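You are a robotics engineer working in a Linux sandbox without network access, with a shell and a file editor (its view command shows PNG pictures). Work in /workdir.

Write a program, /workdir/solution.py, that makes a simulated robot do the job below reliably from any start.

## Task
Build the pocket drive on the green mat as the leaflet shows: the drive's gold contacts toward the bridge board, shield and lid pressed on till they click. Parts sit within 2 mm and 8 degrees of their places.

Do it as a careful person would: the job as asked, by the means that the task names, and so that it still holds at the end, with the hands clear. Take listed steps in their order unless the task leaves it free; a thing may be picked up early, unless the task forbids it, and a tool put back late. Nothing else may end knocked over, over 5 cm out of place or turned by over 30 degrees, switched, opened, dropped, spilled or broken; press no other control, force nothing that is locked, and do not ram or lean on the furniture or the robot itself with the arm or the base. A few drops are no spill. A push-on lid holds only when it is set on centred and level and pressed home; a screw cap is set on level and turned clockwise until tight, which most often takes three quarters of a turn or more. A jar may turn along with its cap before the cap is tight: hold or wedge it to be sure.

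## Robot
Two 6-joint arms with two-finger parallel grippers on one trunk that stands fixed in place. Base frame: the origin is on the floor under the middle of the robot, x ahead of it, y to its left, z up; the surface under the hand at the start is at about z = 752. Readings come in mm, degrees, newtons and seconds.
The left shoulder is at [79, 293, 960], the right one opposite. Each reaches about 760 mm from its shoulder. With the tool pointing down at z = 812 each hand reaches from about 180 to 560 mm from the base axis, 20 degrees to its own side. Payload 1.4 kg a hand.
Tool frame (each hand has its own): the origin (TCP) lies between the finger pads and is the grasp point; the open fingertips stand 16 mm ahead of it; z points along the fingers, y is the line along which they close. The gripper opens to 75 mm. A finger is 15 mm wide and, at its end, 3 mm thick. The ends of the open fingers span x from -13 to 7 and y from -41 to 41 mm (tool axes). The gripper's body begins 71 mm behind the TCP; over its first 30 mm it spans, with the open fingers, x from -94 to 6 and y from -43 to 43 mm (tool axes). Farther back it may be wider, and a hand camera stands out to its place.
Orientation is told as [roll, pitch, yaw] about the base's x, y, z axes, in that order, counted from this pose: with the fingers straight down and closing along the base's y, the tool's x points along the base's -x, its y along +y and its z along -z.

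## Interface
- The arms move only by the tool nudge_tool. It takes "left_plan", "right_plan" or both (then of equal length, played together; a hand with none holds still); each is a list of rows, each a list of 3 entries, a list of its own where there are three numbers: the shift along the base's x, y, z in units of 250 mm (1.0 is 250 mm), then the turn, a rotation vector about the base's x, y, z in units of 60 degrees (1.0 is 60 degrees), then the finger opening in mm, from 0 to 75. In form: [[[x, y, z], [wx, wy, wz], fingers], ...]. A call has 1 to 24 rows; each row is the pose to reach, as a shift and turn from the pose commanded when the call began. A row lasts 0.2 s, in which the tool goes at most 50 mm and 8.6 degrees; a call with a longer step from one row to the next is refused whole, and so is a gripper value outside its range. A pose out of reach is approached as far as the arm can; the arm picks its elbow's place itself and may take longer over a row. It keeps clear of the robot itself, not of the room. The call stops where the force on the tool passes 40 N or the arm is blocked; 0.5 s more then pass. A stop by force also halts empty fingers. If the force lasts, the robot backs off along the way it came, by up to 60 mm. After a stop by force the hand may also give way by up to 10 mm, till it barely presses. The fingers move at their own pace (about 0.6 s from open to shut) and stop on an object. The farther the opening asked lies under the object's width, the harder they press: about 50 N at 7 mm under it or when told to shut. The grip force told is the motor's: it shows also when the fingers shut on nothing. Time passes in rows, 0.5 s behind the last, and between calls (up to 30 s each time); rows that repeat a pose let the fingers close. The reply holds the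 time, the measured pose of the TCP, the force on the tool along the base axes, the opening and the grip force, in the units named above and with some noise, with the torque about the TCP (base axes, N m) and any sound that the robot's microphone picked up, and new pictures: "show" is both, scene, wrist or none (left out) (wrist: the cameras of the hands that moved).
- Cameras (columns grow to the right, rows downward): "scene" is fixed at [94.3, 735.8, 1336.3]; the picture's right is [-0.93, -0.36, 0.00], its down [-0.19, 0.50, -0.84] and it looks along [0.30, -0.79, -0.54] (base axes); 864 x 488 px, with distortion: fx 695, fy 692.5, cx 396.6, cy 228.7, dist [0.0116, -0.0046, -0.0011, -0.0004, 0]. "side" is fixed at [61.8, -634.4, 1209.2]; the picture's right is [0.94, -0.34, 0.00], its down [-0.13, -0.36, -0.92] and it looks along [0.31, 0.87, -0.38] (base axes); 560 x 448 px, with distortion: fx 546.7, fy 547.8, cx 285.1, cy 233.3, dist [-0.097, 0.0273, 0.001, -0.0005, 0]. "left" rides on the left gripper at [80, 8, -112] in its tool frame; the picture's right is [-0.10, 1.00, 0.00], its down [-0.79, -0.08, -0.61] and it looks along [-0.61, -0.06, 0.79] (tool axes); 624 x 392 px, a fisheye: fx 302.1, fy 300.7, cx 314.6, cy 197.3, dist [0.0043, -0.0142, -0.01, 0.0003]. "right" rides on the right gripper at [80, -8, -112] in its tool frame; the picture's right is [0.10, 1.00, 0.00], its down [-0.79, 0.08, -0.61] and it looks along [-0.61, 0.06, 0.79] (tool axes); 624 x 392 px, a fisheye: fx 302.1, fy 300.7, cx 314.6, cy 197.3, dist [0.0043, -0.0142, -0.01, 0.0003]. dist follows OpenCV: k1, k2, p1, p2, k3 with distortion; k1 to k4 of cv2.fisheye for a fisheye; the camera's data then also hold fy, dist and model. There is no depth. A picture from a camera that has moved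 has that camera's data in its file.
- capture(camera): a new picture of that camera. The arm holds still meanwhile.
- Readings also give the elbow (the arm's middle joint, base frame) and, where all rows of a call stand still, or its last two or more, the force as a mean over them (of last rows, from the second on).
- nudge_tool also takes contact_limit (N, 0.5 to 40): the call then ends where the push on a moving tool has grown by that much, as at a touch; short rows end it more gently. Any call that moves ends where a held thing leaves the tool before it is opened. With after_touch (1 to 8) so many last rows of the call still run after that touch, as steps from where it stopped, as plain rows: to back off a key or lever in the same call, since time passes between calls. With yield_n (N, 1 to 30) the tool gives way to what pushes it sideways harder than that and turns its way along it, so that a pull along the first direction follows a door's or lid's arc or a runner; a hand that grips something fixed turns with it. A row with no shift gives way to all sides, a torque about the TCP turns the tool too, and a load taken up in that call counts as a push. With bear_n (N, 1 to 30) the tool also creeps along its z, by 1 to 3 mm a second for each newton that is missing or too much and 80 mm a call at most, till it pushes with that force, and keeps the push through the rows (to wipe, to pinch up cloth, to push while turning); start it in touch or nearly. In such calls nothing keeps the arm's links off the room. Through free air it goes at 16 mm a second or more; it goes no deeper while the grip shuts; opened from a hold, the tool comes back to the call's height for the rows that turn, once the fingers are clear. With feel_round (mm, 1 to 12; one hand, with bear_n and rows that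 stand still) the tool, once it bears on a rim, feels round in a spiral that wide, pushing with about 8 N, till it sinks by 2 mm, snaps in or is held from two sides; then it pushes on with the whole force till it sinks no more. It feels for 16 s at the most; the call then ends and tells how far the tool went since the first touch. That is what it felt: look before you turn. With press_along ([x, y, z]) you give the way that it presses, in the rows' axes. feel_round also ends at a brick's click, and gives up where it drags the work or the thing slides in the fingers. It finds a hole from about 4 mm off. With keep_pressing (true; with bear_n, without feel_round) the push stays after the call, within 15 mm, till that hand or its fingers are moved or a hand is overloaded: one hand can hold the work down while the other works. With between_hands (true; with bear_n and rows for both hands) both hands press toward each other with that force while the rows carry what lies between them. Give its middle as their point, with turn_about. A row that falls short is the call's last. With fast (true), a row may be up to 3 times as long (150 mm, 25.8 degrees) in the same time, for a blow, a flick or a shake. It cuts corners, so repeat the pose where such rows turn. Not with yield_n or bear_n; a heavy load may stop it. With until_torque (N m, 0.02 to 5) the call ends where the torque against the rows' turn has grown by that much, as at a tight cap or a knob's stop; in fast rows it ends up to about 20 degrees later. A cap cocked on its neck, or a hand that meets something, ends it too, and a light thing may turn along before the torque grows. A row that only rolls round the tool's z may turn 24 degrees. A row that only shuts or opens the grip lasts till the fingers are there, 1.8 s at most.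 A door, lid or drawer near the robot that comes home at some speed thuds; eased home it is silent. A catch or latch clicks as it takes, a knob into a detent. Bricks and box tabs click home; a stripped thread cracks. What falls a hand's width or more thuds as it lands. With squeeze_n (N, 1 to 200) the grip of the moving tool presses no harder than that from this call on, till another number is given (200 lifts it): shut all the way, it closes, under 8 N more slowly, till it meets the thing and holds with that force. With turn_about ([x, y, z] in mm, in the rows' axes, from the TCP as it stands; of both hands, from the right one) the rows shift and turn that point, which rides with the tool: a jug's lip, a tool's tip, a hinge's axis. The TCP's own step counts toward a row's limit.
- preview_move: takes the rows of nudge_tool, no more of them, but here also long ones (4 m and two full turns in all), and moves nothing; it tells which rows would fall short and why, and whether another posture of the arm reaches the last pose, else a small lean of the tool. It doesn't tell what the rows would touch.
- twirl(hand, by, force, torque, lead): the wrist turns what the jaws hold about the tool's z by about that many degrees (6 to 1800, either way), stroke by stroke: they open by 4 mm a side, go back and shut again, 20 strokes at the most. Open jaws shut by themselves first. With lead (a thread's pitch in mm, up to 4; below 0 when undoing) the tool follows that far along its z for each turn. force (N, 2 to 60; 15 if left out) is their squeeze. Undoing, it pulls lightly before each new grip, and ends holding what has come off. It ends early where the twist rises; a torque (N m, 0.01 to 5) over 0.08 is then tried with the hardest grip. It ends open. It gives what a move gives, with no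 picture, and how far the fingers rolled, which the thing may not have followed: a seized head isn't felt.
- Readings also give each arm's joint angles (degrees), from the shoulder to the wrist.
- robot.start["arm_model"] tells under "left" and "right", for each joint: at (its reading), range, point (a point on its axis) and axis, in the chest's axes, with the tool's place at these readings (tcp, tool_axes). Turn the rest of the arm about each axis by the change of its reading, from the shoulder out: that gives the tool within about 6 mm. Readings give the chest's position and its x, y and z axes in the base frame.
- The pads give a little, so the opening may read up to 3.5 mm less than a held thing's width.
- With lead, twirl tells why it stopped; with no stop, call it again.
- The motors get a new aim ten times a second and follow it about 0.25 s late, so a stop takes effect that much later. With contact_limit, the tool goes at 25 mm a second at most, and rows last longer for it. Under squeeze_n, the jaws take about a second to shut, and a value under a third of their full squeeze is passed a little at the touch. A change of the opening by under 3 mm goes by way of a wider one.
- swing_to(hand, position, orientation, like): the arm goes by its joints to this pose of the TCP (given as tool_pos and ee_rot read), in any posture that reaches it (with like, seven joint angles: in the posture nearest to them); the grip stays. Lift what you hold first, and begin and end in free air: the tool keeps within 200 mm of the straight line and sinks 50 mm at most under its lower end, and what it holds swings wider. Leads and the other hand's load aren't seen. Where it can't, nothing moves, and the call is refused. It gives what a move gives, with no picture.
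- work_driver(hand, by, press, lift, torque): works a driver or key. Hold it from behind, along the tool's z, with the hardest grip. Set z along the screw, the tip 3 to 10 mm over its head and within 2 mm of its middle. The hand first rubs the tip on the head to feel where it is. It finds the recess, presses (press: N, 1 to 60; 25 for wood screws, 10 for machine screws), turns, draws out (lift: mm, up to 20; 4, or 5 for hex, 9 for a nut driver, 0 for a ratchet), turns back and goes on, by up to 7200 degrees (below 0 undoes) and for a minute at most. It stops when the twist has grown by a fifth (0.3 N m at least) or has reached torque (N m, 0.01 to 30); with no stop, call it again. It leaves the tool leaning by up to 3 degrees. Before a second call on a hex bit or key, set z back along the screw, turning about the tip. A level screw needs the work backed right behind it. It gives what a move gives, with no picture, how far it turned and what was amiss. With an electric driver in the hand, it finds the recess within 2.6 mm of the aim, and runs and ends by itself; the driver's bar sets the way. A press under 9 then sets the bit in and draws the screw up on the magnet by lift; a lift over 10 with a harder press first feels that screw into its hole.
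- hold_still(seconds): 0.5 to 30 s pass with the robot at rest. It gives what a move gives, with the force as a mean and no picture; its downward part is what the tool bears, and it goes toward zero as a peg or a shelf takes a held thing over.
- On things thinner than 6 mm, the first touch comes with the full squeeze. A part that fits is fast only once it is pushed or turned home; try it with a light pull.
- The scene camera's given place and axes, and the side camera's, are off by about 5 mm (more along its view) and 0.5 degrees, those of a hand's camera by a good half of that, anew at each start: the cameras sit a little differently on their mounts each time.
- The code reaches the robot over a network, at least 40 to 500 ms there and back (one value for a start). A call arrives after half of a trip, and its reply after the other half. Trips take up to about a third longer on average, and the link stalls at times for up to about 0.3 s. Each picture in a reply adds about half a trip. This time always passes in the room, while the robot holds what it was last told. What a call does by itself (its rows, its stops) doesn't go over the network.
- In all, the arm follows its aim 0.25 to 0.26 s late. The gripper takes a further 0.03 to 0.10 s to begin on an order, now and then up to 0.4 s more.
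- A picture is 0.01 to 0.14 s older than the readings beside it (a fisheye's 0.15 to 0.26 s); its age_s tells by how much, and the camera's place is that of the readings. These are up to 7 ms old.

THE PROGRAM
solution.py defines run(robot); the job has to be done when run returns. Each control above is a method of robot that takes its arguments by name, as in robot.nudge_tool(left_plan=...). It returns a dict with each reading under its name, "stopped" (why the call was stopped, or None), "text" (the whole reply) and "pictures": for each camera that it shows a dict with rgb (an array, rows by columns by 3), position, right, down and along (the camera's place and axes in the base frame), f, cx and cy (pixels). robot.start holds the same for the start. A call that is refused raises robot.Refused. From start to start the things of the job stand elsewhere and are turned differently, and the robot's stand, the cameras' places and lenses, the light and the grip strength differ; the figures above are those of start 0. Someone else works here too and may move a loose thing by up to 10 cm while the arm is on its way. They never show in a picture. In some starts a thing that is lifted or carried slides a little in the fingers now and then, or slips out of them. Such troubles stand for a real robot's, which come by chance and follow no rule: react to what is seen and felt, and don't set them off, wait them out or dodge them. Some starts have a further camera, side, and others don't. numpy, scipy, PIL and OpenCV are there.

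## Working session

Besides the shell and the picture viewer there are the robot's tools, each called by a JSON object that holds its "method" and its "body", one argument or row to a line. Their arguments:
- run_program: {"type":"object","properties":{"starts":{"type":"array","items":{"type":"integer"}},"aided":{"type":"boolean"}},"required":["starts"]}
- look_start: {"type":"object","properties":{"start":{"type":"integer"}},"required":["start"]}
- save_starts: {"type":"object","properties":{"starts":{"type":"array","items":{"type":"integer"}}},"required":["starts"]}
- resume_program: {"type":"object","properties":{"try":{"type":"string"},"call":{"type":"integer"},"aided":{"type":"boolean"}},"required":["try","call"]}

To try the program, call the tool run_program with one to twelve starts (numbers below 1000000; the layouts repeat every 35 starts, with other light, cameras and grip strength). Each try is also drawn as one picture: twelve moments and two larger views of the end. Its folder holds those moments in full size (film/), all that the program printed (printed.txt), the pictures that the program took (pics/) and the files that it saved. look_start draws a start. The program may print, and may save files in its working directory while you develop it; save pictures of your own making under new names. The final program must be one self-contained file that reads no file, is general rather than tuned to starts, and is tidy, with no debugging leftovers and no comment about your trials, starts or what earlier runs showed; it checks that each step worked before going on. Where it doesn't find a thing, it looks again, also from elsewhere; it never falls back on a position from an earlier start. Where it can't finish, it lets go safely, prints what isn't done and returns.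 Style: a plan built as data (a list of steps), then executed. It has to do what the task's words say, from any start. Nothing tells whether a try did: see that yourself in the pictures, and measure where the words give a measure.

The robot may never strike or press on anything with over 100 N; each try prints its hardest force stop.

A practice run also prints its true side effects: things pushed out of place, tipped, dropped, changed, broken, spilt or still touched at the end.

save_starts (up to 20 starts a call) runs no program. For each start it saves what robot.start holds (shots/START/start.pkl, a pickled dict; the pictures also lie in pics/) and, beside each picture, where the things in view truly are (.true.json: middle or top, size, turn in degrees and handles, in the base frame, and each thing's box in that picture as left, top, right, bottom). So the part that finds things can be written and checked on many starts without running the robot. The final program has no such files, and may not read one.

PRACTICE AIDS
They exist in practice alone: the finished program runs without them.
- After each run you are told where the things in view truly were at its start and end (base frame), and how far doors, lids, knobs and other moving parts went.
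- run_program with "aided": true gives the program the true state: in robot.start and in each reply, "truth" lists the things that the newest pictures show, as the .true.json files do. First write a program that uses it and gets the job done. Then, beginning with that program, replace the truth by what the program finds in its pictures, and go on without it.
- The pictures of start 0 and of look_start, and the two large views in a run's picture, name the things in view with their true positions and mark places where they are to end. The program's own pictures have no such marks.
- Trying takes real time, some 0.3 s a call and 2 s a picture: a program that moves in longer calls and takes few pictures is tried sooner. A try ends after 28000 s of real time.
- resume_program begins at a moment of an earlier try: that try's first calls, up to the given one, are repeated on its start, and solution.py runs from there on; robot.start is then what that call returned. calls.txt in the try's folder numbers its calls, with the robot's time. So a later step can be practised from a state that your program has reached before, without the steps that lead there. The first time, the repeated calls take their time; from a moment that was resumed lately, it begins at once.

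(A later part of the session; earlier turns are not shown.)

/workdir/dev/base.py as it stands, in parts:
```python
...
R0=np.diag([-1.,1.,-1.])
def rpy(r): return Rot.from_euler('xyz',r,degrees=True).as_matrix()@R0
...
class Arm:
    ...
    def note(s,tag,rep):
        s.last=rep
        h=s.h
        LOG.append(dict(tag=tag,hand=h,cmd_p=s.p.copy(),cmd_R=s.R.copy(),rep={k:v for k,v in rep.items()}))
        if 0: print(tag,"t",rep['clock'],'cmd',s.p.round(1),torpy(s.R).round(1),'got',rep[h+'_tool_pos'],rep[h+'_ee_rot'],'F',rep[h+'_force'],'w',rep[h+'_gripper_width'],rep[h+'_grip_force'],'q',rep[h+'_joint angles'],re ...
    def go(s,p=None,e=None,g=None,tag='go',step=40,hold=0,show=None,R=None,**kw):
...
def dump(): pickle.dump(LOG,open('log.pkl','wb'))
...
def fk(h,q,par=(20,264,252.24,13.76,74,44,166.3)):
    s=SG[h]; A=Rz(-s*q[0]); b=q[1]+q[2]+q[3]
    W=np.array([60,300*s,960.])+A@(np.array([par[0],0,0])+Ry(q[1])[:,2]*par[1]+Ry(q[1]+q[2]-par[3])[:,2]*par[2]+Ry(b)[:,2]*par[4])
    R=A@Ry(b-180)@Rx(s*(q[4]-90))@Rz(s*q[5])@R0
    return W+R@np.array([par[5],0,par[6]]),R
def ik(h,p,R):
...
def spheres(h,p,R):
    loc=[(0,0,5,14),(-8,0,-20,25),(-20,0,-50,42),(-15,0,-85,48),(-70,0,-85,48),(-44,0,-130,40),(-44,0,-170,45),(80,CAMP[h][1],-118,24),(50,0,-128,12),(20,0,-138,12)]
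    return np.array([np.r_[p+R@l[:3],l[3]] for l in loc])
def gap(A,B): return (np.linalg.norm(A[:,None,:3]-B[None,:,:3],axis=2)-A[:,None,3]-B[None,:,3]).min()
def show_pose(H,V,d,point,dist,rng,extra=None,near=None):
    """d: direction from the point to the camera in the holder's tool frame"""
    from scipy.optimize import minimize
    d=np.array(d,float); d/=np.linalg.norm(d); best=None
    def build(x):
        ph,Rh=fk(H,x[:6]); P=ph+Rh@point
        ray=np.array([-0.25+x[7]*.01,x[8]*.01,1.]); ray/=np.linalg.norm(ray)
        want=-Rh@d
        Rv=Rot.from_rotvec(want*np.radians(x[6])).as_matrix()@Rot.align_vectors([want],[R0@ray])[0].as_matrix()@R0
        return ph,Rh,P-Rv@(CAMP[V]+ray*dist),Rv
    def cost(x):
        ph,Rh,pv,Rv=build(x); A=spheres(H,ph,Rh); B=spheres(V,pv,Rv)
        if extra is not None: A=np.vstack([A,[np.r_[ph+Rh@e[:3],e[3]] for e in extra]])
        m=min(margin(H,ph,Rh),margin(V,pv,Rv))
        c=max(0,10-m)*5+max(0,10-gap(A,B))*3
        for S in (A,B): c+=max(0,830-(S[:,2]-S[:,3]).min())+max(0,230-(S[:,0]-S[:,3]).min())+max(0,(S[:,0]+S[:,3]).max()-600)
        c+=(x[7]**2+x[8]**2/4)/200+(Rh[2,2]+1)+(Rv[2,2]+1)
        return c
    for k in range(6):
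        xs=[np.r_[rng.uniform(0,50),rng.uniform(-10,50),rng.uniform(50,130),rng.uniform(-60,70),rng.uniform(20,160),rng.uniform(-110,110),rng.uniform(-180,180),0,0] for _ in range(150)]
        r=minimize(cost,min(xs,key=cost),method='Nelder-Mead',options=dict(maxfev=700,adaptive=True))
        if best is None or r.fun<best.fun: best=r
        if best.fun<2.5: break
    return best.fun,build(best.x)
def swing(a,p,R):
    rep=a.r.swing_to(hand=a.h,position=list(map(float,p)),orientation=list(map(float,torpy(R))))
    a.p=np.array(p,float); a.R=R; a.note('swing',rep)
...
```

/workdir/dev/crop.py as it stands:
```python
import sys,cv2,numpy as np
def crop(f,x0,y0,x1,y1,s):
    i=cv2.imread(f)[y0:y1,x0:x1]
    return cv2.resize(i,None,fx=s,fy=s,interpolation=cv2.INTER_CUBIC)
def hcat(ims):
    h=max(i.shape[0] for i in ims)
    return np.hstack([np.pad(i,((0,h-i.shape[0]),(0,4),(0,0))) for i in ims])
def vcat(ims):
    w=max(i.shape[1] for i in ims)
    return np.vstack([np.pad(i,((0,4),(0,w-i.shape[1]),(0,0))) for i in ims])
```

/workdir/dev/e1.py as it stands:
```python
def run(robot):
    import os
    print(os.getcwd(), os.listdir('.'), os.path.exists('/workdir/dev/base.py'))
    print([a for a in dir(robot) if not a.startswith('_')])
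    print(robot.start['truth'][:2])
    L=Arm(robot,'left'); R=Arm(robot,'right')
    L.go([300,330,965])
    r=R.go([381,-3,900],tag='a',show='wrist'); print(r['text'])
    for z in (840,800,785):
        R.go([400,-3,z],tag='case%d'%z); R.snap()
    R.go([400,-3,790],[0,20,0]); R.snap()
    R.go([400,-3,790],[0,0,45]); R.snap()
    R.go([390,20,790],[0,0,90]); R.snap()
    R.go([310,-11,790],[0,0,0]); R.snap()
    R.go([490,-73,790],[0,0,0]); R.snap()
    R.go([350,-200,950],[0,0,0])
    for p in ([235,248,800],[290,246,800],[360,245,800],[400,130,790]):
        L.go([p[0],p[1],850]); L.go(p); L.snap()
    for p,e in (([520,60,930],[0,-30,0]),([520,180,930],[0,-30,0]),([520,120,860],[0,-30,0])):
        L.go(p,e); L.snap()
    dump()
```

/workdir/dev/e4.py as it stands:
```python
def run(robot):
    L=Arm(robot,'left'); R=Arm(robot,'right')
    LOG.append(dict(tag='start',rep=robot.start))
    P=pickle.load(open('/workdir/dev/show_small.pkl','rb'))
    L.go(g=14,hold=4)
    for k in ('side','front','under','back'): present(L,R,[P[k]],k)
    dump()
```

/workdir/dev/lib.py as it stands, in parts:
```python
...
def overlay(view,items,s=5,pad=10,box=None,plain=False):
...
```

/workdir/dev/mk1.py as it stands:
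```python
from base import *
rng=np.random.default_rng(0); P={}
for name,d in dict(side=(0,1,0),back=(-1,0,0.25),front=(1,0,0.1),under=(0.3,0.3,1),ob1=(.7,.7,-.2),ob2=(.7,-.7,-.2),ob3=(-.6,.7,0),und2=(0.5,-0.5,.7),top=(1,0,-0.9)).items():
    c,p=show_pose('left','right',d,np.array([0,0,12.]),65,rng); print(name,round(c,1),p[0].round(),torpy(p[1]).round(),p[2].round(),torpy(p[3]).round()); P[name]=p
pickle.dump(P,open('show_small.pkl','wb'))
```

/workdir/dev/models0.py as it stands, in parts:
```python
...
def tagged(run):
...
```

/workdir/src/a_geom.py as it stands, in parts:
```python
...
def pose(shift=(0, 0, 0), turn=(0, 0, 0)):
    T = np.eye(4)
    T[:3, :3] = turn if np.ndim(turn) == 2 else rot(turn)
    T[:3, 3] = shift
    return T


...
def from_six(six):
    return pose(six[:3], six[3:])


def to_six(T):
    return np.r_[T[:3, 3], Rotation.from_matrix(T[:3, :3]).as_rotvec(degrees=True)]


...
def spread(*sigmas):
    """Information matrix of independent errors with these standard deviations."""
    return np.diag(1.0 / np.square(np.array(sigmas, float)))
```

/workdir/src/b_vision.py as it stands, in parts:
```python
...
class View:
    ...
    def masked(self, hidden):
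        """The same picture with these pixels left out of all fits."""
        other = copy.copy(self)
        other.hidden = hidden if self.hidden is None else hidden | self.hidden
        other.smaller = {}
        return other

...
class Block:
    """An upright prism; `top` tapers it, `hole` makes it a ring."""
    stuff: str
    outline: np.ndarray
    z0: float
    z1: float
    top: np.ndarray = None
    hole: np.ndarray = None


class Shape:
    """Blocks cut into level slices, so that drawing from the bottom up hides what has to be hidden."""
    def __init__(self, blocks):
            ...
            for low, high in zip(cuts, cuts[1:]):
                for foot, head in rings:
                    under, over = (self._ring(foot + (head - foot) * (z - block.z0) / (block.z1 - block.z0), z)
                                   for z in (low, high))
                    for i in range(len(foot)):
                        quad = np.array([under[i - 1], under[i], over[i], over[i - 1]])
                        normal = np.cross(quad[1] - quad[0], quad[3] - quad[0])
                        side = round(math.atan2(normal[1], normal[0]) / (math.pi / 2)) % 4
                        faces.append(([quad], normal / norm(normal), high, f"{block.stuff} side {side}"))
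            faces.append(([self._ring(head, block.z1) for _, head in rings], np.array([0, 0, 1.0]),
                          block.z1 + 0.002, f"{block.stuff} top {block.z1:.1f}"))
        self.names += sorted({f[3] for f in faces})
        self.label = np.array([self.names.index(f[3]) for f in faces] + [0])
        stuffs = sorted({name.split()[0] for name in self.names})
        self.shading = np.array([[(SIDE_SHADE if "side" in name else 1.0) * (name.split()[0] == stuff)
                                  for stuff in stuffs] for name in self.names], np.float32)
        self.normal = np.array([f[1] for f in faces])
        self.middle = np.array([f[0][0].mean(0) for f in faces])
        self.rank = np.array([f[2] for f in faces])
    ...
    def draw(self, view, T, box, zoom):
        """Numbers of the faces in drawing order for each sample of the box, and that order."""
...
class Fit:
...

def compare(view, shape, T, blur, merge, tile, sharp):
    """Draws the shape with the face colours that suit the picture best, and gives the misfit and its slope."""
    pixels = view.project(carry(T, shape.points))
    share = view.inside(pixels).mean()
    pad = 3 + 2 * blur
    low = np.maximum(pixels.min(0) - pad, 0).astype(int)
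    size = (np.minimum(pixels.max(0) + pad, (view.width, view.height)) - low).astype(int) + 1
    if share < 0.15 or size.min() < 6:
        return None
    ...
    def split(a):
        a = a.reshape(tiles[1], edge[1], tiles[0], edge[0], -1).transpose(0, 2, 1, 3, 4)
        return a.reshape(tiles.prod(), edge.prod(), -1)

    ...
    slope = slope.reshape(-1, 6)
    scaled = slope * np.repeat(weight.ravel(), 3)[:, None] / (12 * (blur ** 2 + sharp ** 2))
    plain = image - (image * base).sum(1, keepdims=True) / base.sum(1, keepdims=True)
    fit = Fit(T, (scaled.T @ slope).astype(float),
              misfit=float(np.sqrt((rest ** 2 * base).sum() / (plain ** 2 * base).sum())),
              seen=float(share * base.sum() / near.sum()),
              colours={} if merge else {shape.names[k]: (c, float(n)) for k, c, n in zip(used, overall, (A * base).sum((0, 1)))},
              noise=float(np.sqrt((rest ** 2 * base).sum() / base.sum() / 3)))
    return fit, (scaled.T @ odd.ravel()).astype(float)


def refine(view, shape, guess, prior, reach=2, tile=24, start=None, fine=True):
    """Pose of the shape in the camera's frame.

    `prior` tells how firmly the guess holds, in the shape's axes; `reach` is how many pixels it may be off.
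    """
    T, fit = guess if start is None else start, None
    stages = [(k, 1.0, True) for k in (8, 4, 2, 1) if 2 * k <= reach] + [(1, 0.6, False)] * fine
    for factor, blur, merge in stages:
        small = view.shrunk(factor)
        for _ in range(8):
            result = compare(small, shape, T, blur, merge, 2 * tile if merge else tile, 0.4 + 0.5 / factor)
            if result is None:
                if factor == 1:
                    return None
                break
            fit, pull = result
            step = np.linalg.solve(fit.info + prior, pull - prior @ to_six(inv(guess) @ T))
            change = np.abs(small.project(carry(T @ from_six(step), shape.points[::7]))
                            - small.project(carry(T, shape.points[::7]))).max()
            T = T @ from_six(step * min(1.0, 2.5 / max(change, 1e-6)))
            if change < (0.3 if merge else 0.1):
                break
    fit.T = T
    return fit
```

{"method": "run_program", "body": {
  "starts": [15]
}}

```text
start 15: the program ran to its end; ended at 21 s after 17 calls; force stops 0; side effects: none; picture: runs/007_start15/film.png
truly, at the start (base frame, mm): lower case half middle [487.0, 14.0, 758.0], turned 104.0 degrees; blue corner bumper middle [270.0, 39.0, 758.0], turned -175.0 degrees; blue corner bumper middle [367.0, -133.0, 758.0], turned 95.0 degrees; blue corner bumper middle [307.0, 65.0, 758.0], turned -120.0 degrees; blue corner bumper middle [255.0, 85.0, 758.0], turned 145.0 degrees; green bridge board middle [415.0, 193.0, 770.0], turned -90.0 degrees; small bare drive middle [485.0, 193.0, 770.0], turned -90.0 degrees; brass chip shield middle [365.0, 193.0, 769.0], turned -90.0 degrees; ribbed case lid middle [310.0, -32.0, 758.0], turned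 -165.0 degrees; parts board middle [435.0, 193.0, 761.0], turned -90.0 degrees; head stack middle [325.0, 373.0, 773.0], turned -90.0 degrees; donor board middle [315.0, -285.0, 770.0], turned -90.0 degrees; board rest middle [315.0, -285.0, 759.0], turned -90.0 degrees; parts board middle [325.0, 420.0, 764.0], turned -90.0 degrees; blue magnet yoke middle [325.0, 436.0, 769.0], turned -90.0 degrees; burnt board middle [500.0, -280.0, 756.0], turned -90.0 degrees
truly, at the end (base frame, mm): lower case half middle [487.0, 14.0, 758.0], turned 104.0 degrees; blue corner bumper middle [270.0, 39.0, 758.0], turned -175.0 degrees; blue corner bumper middle [367.0, -133.0, 758.0], turned 95.0 degrees; blue corner bumper middle [307.0, 65.0, 758.0], turned -120.0 degrees; blue corner bumper middle [255.0, 85.0, 758.0], turned 145.0 degrees; green bridge board middle [415.0, 193.0, 770.0], turned -90.0 degrees; small bare drive middle [485.0, 193.0, 770.0], turned -90.0 degrees; brass chip shield middle [365.0, 193.0, 769.0], turned -90.0 degrees; ribbed case lid middle [310.0, -32.0, 758.0], turned -165.0 degrees; parts board middle [435.0, 193.0, 761.0], turned -90.0 degrees; leaflet middle [765.0, 23.0, 883.0], turned -93.0 degrees; burnt board middle [500.0, -280.0, 756.0], turned -90.0 degrees; board rest middle [315.0, -285.0, 759.0], turned -90.0 degrees; donor board middle [315.0, -285.0, 770.0], turned -90.0 degrees; head stack middle [325.0, 373.0, 773.0], turned -90.0 degrees; clear service cover middle [495.0, 420.0, 773.0], turned -90.0 degrees
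side refused it found no way there; nothing moved
under refused it found no way there; nothing moved
```

```bash
cd /workdir; python3 - <<'E'
import glob,cv2,numpy as np,sys
sys.path.insert(0,'dev'); from crop import *
fs=sorted(glob.glob('runs/007_start15/pics/*_right.png'))[1:]
cv2.imwrite('view/s1.png',hcat([cv2.resize((255*(cv2.imread(f)[0:300,120:500]/255.)**.6).astype(np.uint8),None,fx=2,fy=2,interpolation=cv2.INTER_CUBIC) for f in fs]))
E
```

```text
(no output)
```

View /workdir/view/s1.png

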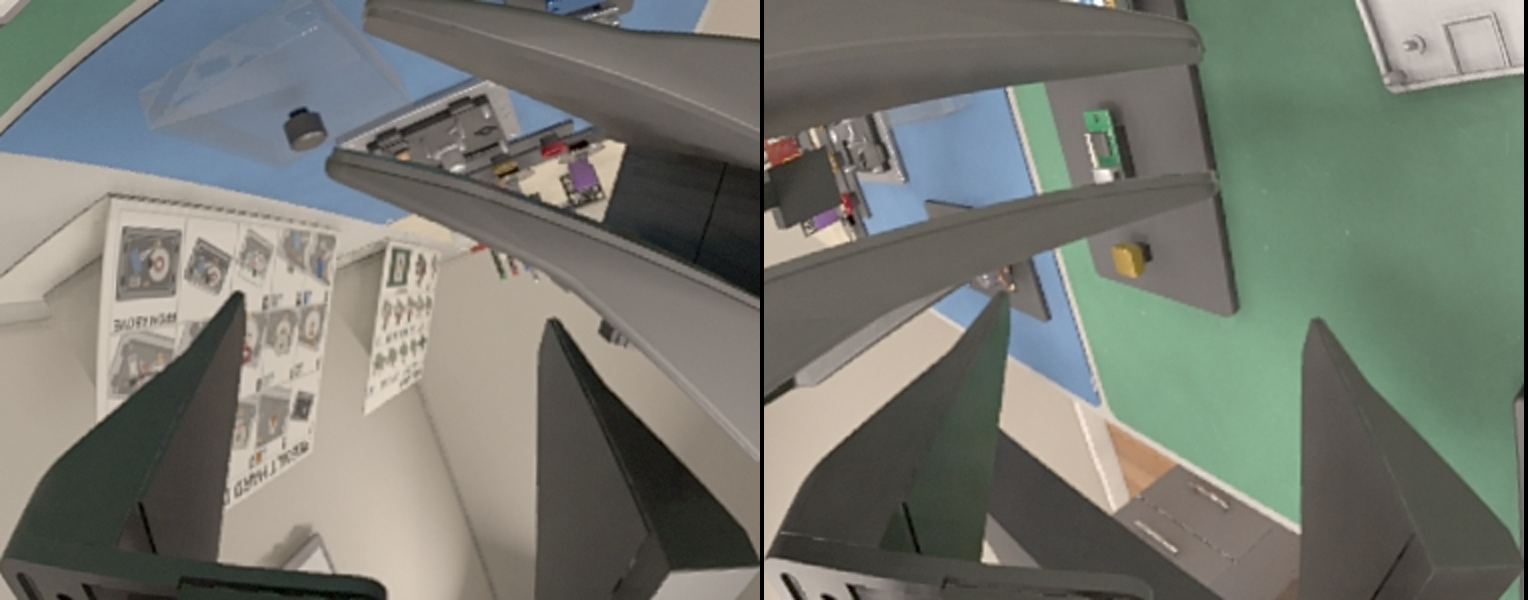

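```bash
cd /workdir; python3 - <<'E'
s=open('dev/base.py').read()
s=s.replace("ray=np.array([-0.25+x[7]*.01","ray=np.array([-0.42+x[7]*.003")
s=s.replace("c+=(x[7]**2+x[8]**2/4)/200+(Rh[2,2]+1)+(Rv[2,2]+1)","c+=(x[7]**2+x[8]**2/4)/200+(Rh[2,2]+1)**2+(Rv[2,2]+1)**2+abs(ph[1])/100+max(0,ph[2]-1050)/50")
s=s.replace("for k in range(6):","for k in range(14):").replace("best.fun<2.5","best.fun<1.2")
a=s.index("def swing(a,p,R):")
s=s[:a]+'''def goq(a,p,R,tag='goq',show=None):
    q0=ik(a.h,a.p,a.R); q1=ik(a.h,p,R); n=int(max(abs(q1-q0).max()/4,np.linalg.norm(p-a.p)/25))+1
    P=[fk(a.h,q0+(q1-q0)*i/n) for i in range(1,n+1)]
    for i in range(0,n,24):
        rows=[[list((pp-a.p)/250),list(Rot.from_matrix(RR@a.R.T).as_rotvec(degrees=True)/60),a.g] for pp,RR in P[i:i+24]]
        rep=a.r.nudge_tool(**{a.h+'_plan':rows}); a.p,a.R=P[i:i+24][-1]
        if 'reach' in rep['text'] or rep['stopped']:
            print(tag,a.h,'short',rep['stopped'],[l for l in rep['text'].split('\\n') if 'reach' in l][:1]); a.p=np.array(rep[a.h+'_tool_pos']); a.R=rpy(rep[a.h+'_ee_rot']); return False
    a.note(tag,rep); return True
def present(Ha,Va,poses,tag):
    for ph,Rh,pv,Rv in poses:
        qv=ik(Va.h,pv,Rv); qo=qv.copy(); qo[0]-=45
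        q=ik(Va.h,Va.p,Va.R); q[0]=min(q[0],qo[0]); goq(Va,*fk(Va.h,q))
        goq(Ha,ph,Rh)
        goq(Va,*fk(Va.h,qo)); goq(Va,pv,Rv)
        Va.go(hold=2,tag=tag,show='wrist')
        goq(Va,*fk(Va.h,qo))
'''
s=s.replace("        return c\n","""        if m>0:
            qv=ik(V,pv,Rv)
            for dq in (4,8,15,25): c+=max(0,10-gap(A,spheres(V,*fk(V,qv-[dq,0,0,0,0,0]))))
        return c
""")
open('dev/base.py','w').write(s)
E
cd dev; sed -i 's/,65,rng)/,72,rng)/' mk1.py; python3 mk1.py; cd ..; sed -i "s/('side','front','under','back')/('side','front','under','ob1')/" dev/e4.py; cat dev/base.py dev/e4.py > solution.py
```

```text
side 0.2 [394.   0. 872.] [ 38.  34. 105.] [454. -30. 857.] [ 36. -25. -48.]
back 0.3 [432.   0. 881.] [  29.  -45. -146.] [493.  13. 855.] [ 53.  -3. -18.]
front 0.3 [394.   0. 892.] [-48.  47.  34.] [455.  12. 861.] [ 39.  -5. -12.]
under 56.2 [ 339.    0. 1035.] [-69.  57.  -1.] [ 395.   17. 1056.] [ 87. -20. -19.]
ob1 0.3 [325.   0. 889.] [-30.  39.  57.] [395. -10. 889.] [ 46. -35. -34.]
ob2 0.2 [427.   0. 909.] [-53.  -4.  23.] [492.  19. 882.] [ 40. -10.  -8.]
ob3 0.2 [390.  -0. 892.] [  48.  -15. -160.] [435.  37. 855.] [37. -3. 14.]
und2 1.8 [520. -42. 999.] [-83.  22.  33.] [526. -19. 936.] [-12.  77. -93.]
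top 0.1 [401.   0. 893.] [-41.  29.  47.] [459. -30. 848.] [ 30.   1. -52.]
```

{"method": "run_program", "body": {
  "starts": [15],
  "aided": true
}}

```text
start 15: the program ran to its end; ended at 72 s after 25 calls; force stops 0; side effects: none; picture: runs/008_start15/film.png
truly, at the start (base frame, mm): lower case half middle [487.0, 14.0, 758.0], turned 104.0 degrees; blue corner bumper middle [270.0, 39.0, 758.0], turned -175.0 degrees; blue corner bumper middle [367.0, -133.0, 758.0], turned 95.0 degrees; blue corner bumper middle [307.0, 65.0, 758.0], turned -120.0 degrees; blue corner bumper middle [255.0, 85.0, 758.0], turned 145.0 degrees; green bridge board middle [415.0, 193.0, 770.0], turned -90.0 degrees; small bare drive middle [485.0, 193.0, 770.0], turned -90.0 degrees; brass chip shield middle [365.0, 193.0, 769.0], turned -90.0 degrees; ribbed case lid middle [310.0, -32.0, 758.0], turned -165.0 degrees; parts board middle [435.0, 193.0, 761.0], turned -90.0 degrees; head stack middle [325.0, 373.0, 773.0], turned -90.0 degrees; donor board middle [315.0, -285.0, 770.0], turned -90.0 degrees; board rest middle [315.0, -285.0, 759.0], turned -90.0 degrees; parts board middle [325.0, 420.0, 764.0], turned -90.0 degrees; blue magnet yoke middle [325.0, 436.0, 769.0], turned -90.0 degrees; burnt board middle [500.0, -280.0, 756.0], turned -90.0 degrees
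truly, at the end (base frame, mm): lower case half middle [487.0, 14.0, 758.0], turned 104.0 degrees; blue corner bumper middle [270.0, 39.0, 758.0], turned -175.0 degrees; blue corner bumper middle [367.0, -133.0, 758.0], turned 95.0 degrees; blue corner bumper middle [307.0, 65.0, 758.0], turned -120.0 degrees; blue corner bumper middle [255.0, 85.0, 758.0], turned 145.0 degrees; green bridge board middle [415.0, 193.0, 770.0], turned -90.0 degrees; small bare drive middle [485.0, 193.0, 770.0], turned -90.0 degrees; brass chip shield middle [365.0, 193.0, 769.0], turned -90.0 degrees; ribbed case lid middle [310.0, -32.0, 758.0], turned -165.0 degrees; burnt board middle [500.0, -280.0, 756.0], turned -90.0 degrees; donor board middle [315.0, -285.0, 770.0], turned -90.0 degrees; board rest middle [315.0, -285.0, 759.0], turned -90.0 degrees; parts board middle [435.0, 193.0, 761.0], turned -90.0 degrees; brass thumb screw middle [290.0, -430.0, 773.0], turned -90.0 degrees; leaflet middle [734.0, -450.0, 883.0], turned -90.0 degrees; screw rest middle [290.0, -430.0, 759.0], turned -90.0 degrees
```

```bash
cd /workdir; python3 - <<'E'
import glob,cv2,numpy as np,sys
sys.path.insert(0,'dev'); from crop import *
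fs=sorted(glob.glob('runs/008_start15/pics/*_right.png'))[1:]
I=[cv2.resize((255*(cv2.imread(f)[0:300,120:500]/255.)**.6).astype(np.uint8),None,fx=2,fy=2,interpolation=cv2.INTER_CUBIC) for f in fs]
cv2.imwrite('view/s1.png',vcat([hcat(I[:2]),hcat(I[2:])]))
E
```

```text
(no output)
```

View /workdir/view/s1.png

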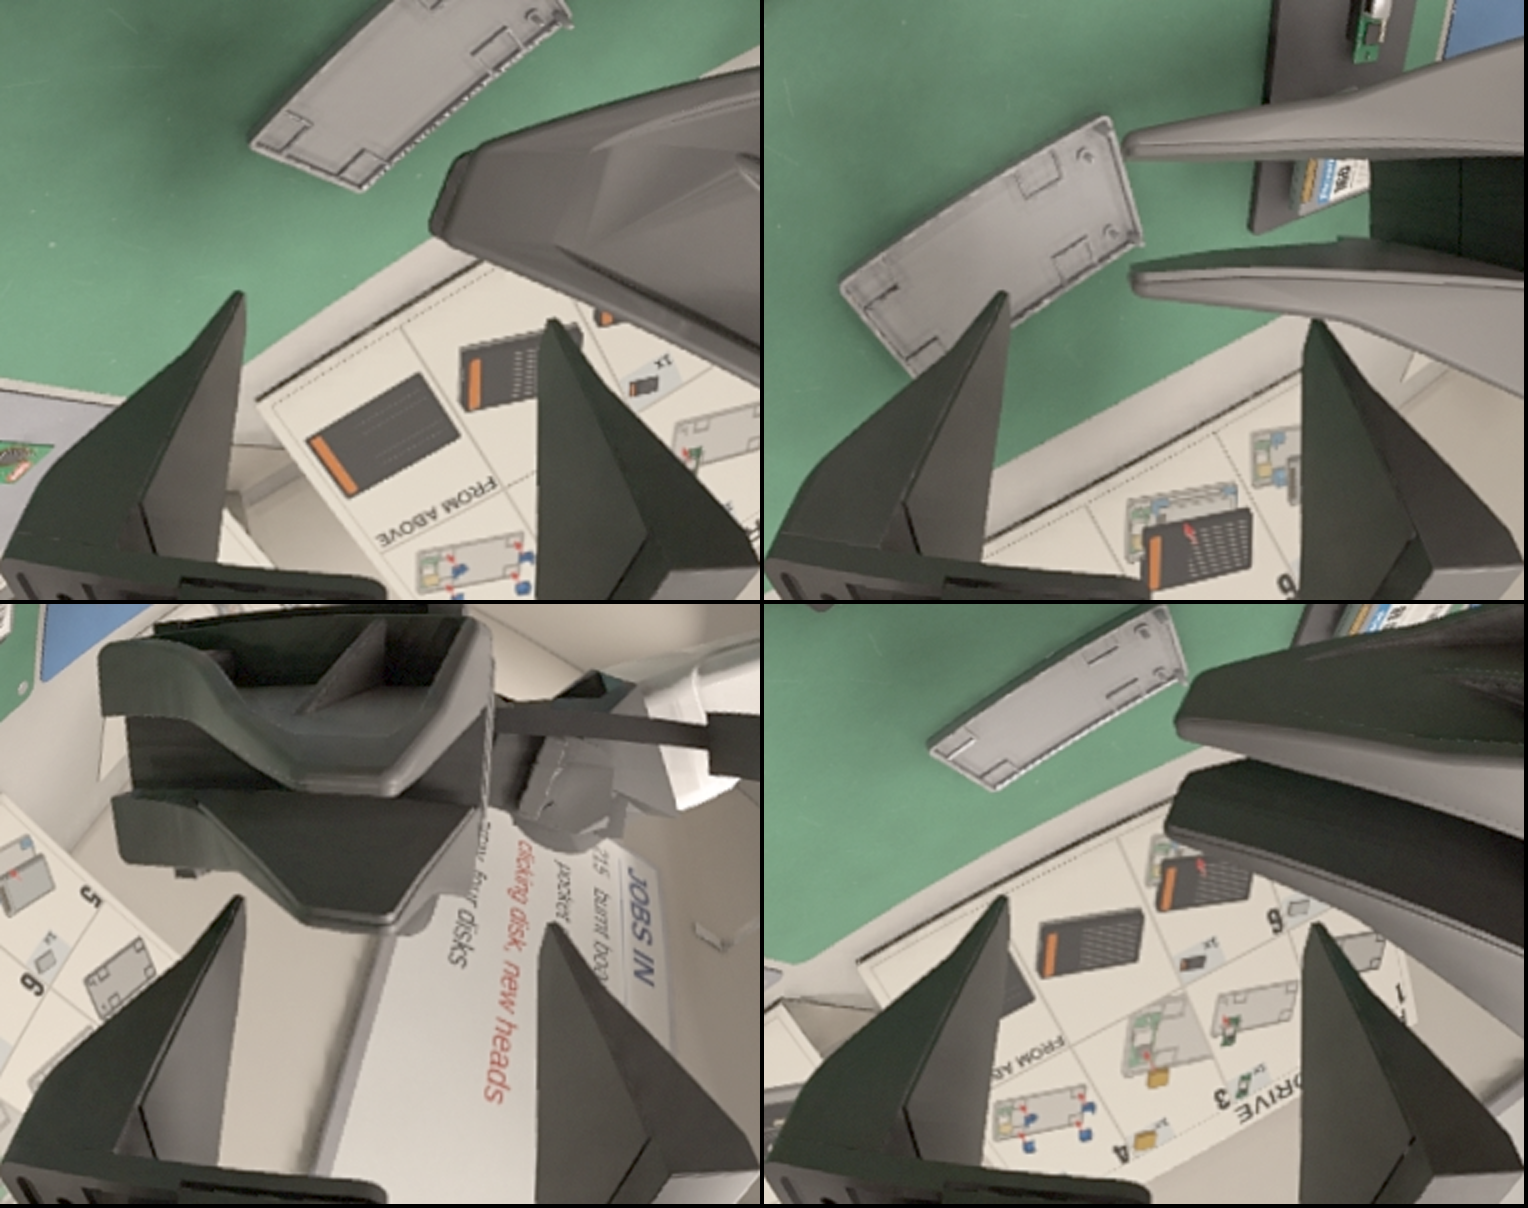

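```bash
cd /workdir; python3 - <<'E'
s=open('src/b_vision.py').read()
s=s.replace('f"{block.stuff} side {side}"','f"{block.name.split()[0]} side {side}"').replace('f"{block.stuff} top {block.z1:.1f}"','f"{block.name} top"')
s=s.replace('''`hole` makes it a ring."""
    stuff: str''','''`hole` makes it a ring. The name's first word is its material."""
    name: str''')
open('src/b_vision.py','w').write(s)
E
cd dev; cat > geo.py <<'E'
from lib import *
import lib
_s=open('/workdir/src/b_vision.py').read(); _s=_s[_s.index('def compare('):_s.index('def refine(')]
_s=_s.replace('def compare(','def compare_locals(').replace('    return fit, (scaled.T @ odd.ravel()).astype(float)','    return locals()')
exec(_s)
def cover_of(L,shape,T):
    view,box,zoom,w,h=L['view'],L['box'],L['zoom'],L['w'],L['h']
    canvas,order=shape.draw(view,T,box,zoom)
    names=[L['shape'].names[k] for k in L['used']]; n=len(names)
    m=np.array([names.index(x) if x in names else n for x in shape.names])
    cells=(np.arange(h*zoom)[:,None]//zoom*w+np.arange(w*zoom)//zoom)*(n+1)
    c=np.bincount((cells+m[shape.label[order]][canvas]).ravel(),minlength=w*h*(n+1)).reshape(h,w,-1).astype(np.float32)/zoom**2
    c=c[...,:n]/np.maximum(c[...,:n].sum(2,keepdims=True),1e-3)
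    return L['split'](cv2.GaussianBlur(c,(0,0),math.hypot(L['blur'],L['sharp'])))[L['busy']]
def fit_geometry(build,P,free,obs,groups,iters=6,d=0.2,tile=24,sig=2.0,verbose=True,blur=0.6):
    """build(P,arg)->blocks; obs: (view,arg,group); groups: name->dict(T,T0,prior)"""
    P=dict(P); P0=dict(P); G=list(groups); n=len(free)
    for it in range(iters):
        N=n+6*len(G); H=np.zeros((N,N)); g=np.zeros(N); mis=[]; cache={}
        def shp(arg,k=None,s=0):
            if (arg,k,s) not in cache: cache[arg,k,s]=Shape(build({**P,k:P[k]+s*d} if k else P,arg))
            return cache[arg,k,s]
        for view,arg,gn in obs:
            T=groups[gn]['T']; L=compare_locals(view,shp(arg),T,blur,False,tile,0.9)
            if L is None: continue
            mis.append(L['fit'].misfit)
            J=np.stack([(cover_of(L,shp(arg,k,1),T)-cover_of(L,shp(arg,k,-1),T))@L['colours']/(2*d) for k in free],-1)
            J=J.reshape(len(J),-1,3*n); J-=L['A']@np.linalg.solve(L['gram']+3*L['ridge'],L['Aw']@J)
            J=np.hstack([J.reshape(-1,n),L['slope']]).astype(float); Jw=J*np.repeat(L['weight'].ravel(),3)[:,None]/14
            ix=np.r_[np.arange(n),n+6*G.index(gn)+np.arange(6)]
            H[np.ix_(ix,ix)]+=Jw.T@J; g[ix]+=Jw.T@L['odd'].ravel()
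        for i,k in enumerate(free): H[i,i]+=1/sig**2+10; g[i]-=(P[k]-P0[k])/sig**2
        for i,gn in enumerate(G):
            s=slice(n+6*i,n+6*i+6); gr=groups[gn]; H[s,s]+=gr['prior']; g[s]-=gr['prior']@to_six(inv(gr['T0'])@gr['T'])
        x=np.linalg.solve(H,g); x*=min(1.3,1.0/max(abs(x[:n]).max(),1e-6))
        for i,k in enumerate(free): P[k]+=x[i]
        for i,gn in enumerate(G): groups[gn]['T']=groups[gn]['T']@from_six(x[n+6*i:n+6*i+6])
        if verbose and it in (0,iters-1): print(it,'misfit %.3f'%np.mean(mis),'step %.2f'%abs(x[:n]).max())
    sd=np.sqrt(np.diag(inv(H)))[:n]
    print(' '.join(f'{k}={P[k]:.2f}±{s:.2f}' for k,s in zip(free,sd)))
    return P
E
cat > t7.py <<'E'
from geo import *
from models0 import tagged
from base import rpy,R0
FP=dict(f0=-5,b0=5,t0=2.0,za=1.5,ta=3.0,fa=-5.3,ba=6.3,z1=22,f1=-6.5,b1=20,t1=6.5,i1=0.0,z2=60,f2=-8,b2=50,t2=26,i2=1.0,k1=0.0,k2=0.0)
def fingers(P,w):
    p=type('P',(),P); B=[]
    S=[(0,p.f0,p.b0,0,0,p.t0),(p.za,p.fa,p.ba,0,0,p.ta),(p.z1,p.f1,p.b1,p.i1,p.k1,p.t1),(p.z2,p.f2,p.b2,p.i2,p.k2,p.t2)]
    for s in (1,-1):
        O=[np.array([(b,s*(w/2+k+min(t,3))),(f,s*(w/2+t)),(f,s*(w/2+i)),(b,s*(w/2+k))])[::s] for z,f,b,i,k,t in S]
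        B+=[Block('finger',O[j],S[j][0],S[j+1][0],top=O[j+1]) for j in range(3)]
    return B
if __name__=='__main__':
    obs=[];groups={}
    for run in ('006_start7','006_start15','006_start32'):
        for h,v,l in tagged(run):
            if l['tag']!='fing': continue
            r=l['rep']; G=pose(r[h+'_tool_pos'],rpy(r[h+'_ee_rot']))@pose((0,0,16),R0)
            m=np.zeros((v.height,v.width),bool); m[240:]=True
            w=r[h+'_gripper_width']; v=v.masked(m)
            if (run,h) not in groups: groups[run,h]=dict(T0=inv(v.told)@G,prior=spread(2,2,2,.3,.3,.3))
            gr=groups[run,h]
            if abs(w-35)<2:
                gr['T']=refine(v,Shape(fingers(FP,w)),gr['T0'],gr['prior'],reach=16,fine=False).T
            if w>5: obs.append((v,round(w,1),(run,h)))
    P=fit_geometry(fingers,FP,['b0','t0','ta','z1','f1','b1','t1','i1','f2','b2','t2','k1','fa','ba'],obs,groups,iters=8,blur=1.5,sig=5)
    P=fit_geometry(fingers,P,['b0','t0','ta','z1','f1','b1','t1','i1','f2','b2','t2','k1','fa','ba'],obs,groups,iters=6,sig=5)
    for k,g in groups.items(): print(k,to_six(inv(g['T0'])@g['T']),inv(g['T'])[:3,3])
    pickle.dump(P,open('finger.pkl','wb'))
    cv2.imwrite('../view/s1.png',vcat([hcat([overlay(v,[(Shape(fingers(P,w)),groups[g]['T'])],4,box=(205,135,420,250)) for v,w,g in (obs[i],obs[i+3])]) for i in (10,15)]))
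E
python3 t7.py
```

```text
0 misfit 0.474 step 1.00
7 misfit 0.251 step 0.71
b0=3.79±0.13 t0=2.94±0.32 ta=2.58±0.02 z1=23.69±0.03 f1=-6.13±0.03 b1=24.10±0.07 t1=7.62±0.03 i1=1.11±0.03 f2=-5.96±0.05 b2=49.08±0.31 t2=22.68±0.04 k1=0.37±0.01 fa=-8.42±0.05 ba=6.16±0.06
0 misfit 0.281 step 0.19
5 misfit 0.280 step 0.31
b0=4.18±0.09 t0=3.47±0.25 ta=2.51±0.02 z1=24.72±0.03 f1=-6.16±0.03 b1=25.17±0.07 t1=7.67±0.02 i1=0.77±0.03 f2=-6.29±0.04 b2=49.30±0.30 t2=22.33±0.03 k1=0.38±0.02 fa=-7.98±0.04 ba=6.07±0.05
('006_start7', 'right') [-2.51 -3.54  2.38 -0.44  0.4  -0.18] [-79.1   -5.52 124.9 ]
('006_start7', 'left') [-2.29 -3.4   3.09  0.21  0.41 -0.34] [-79.37  10.12 124.7 ]
('006_start15', 'right') [-4.35  0.98  0.94 -0.04  0.49 -0.06] [-77.87  -9.35 126.23]
('006_start15', 'left') [-0.33  0.79  0.7   0.11  0.15 -0.35] [-80.48   5.76 127.19]
('006_start32', 'right') [-0.03  0.18  3.37 -0.66  0.07 -0.13] [-80.25  -8.22 124.59]
('006_start32', 'left') [ 4.49  1.52  2.66 -0.38  0.26 -0.32] [-86.04   6.36 125.27]
```

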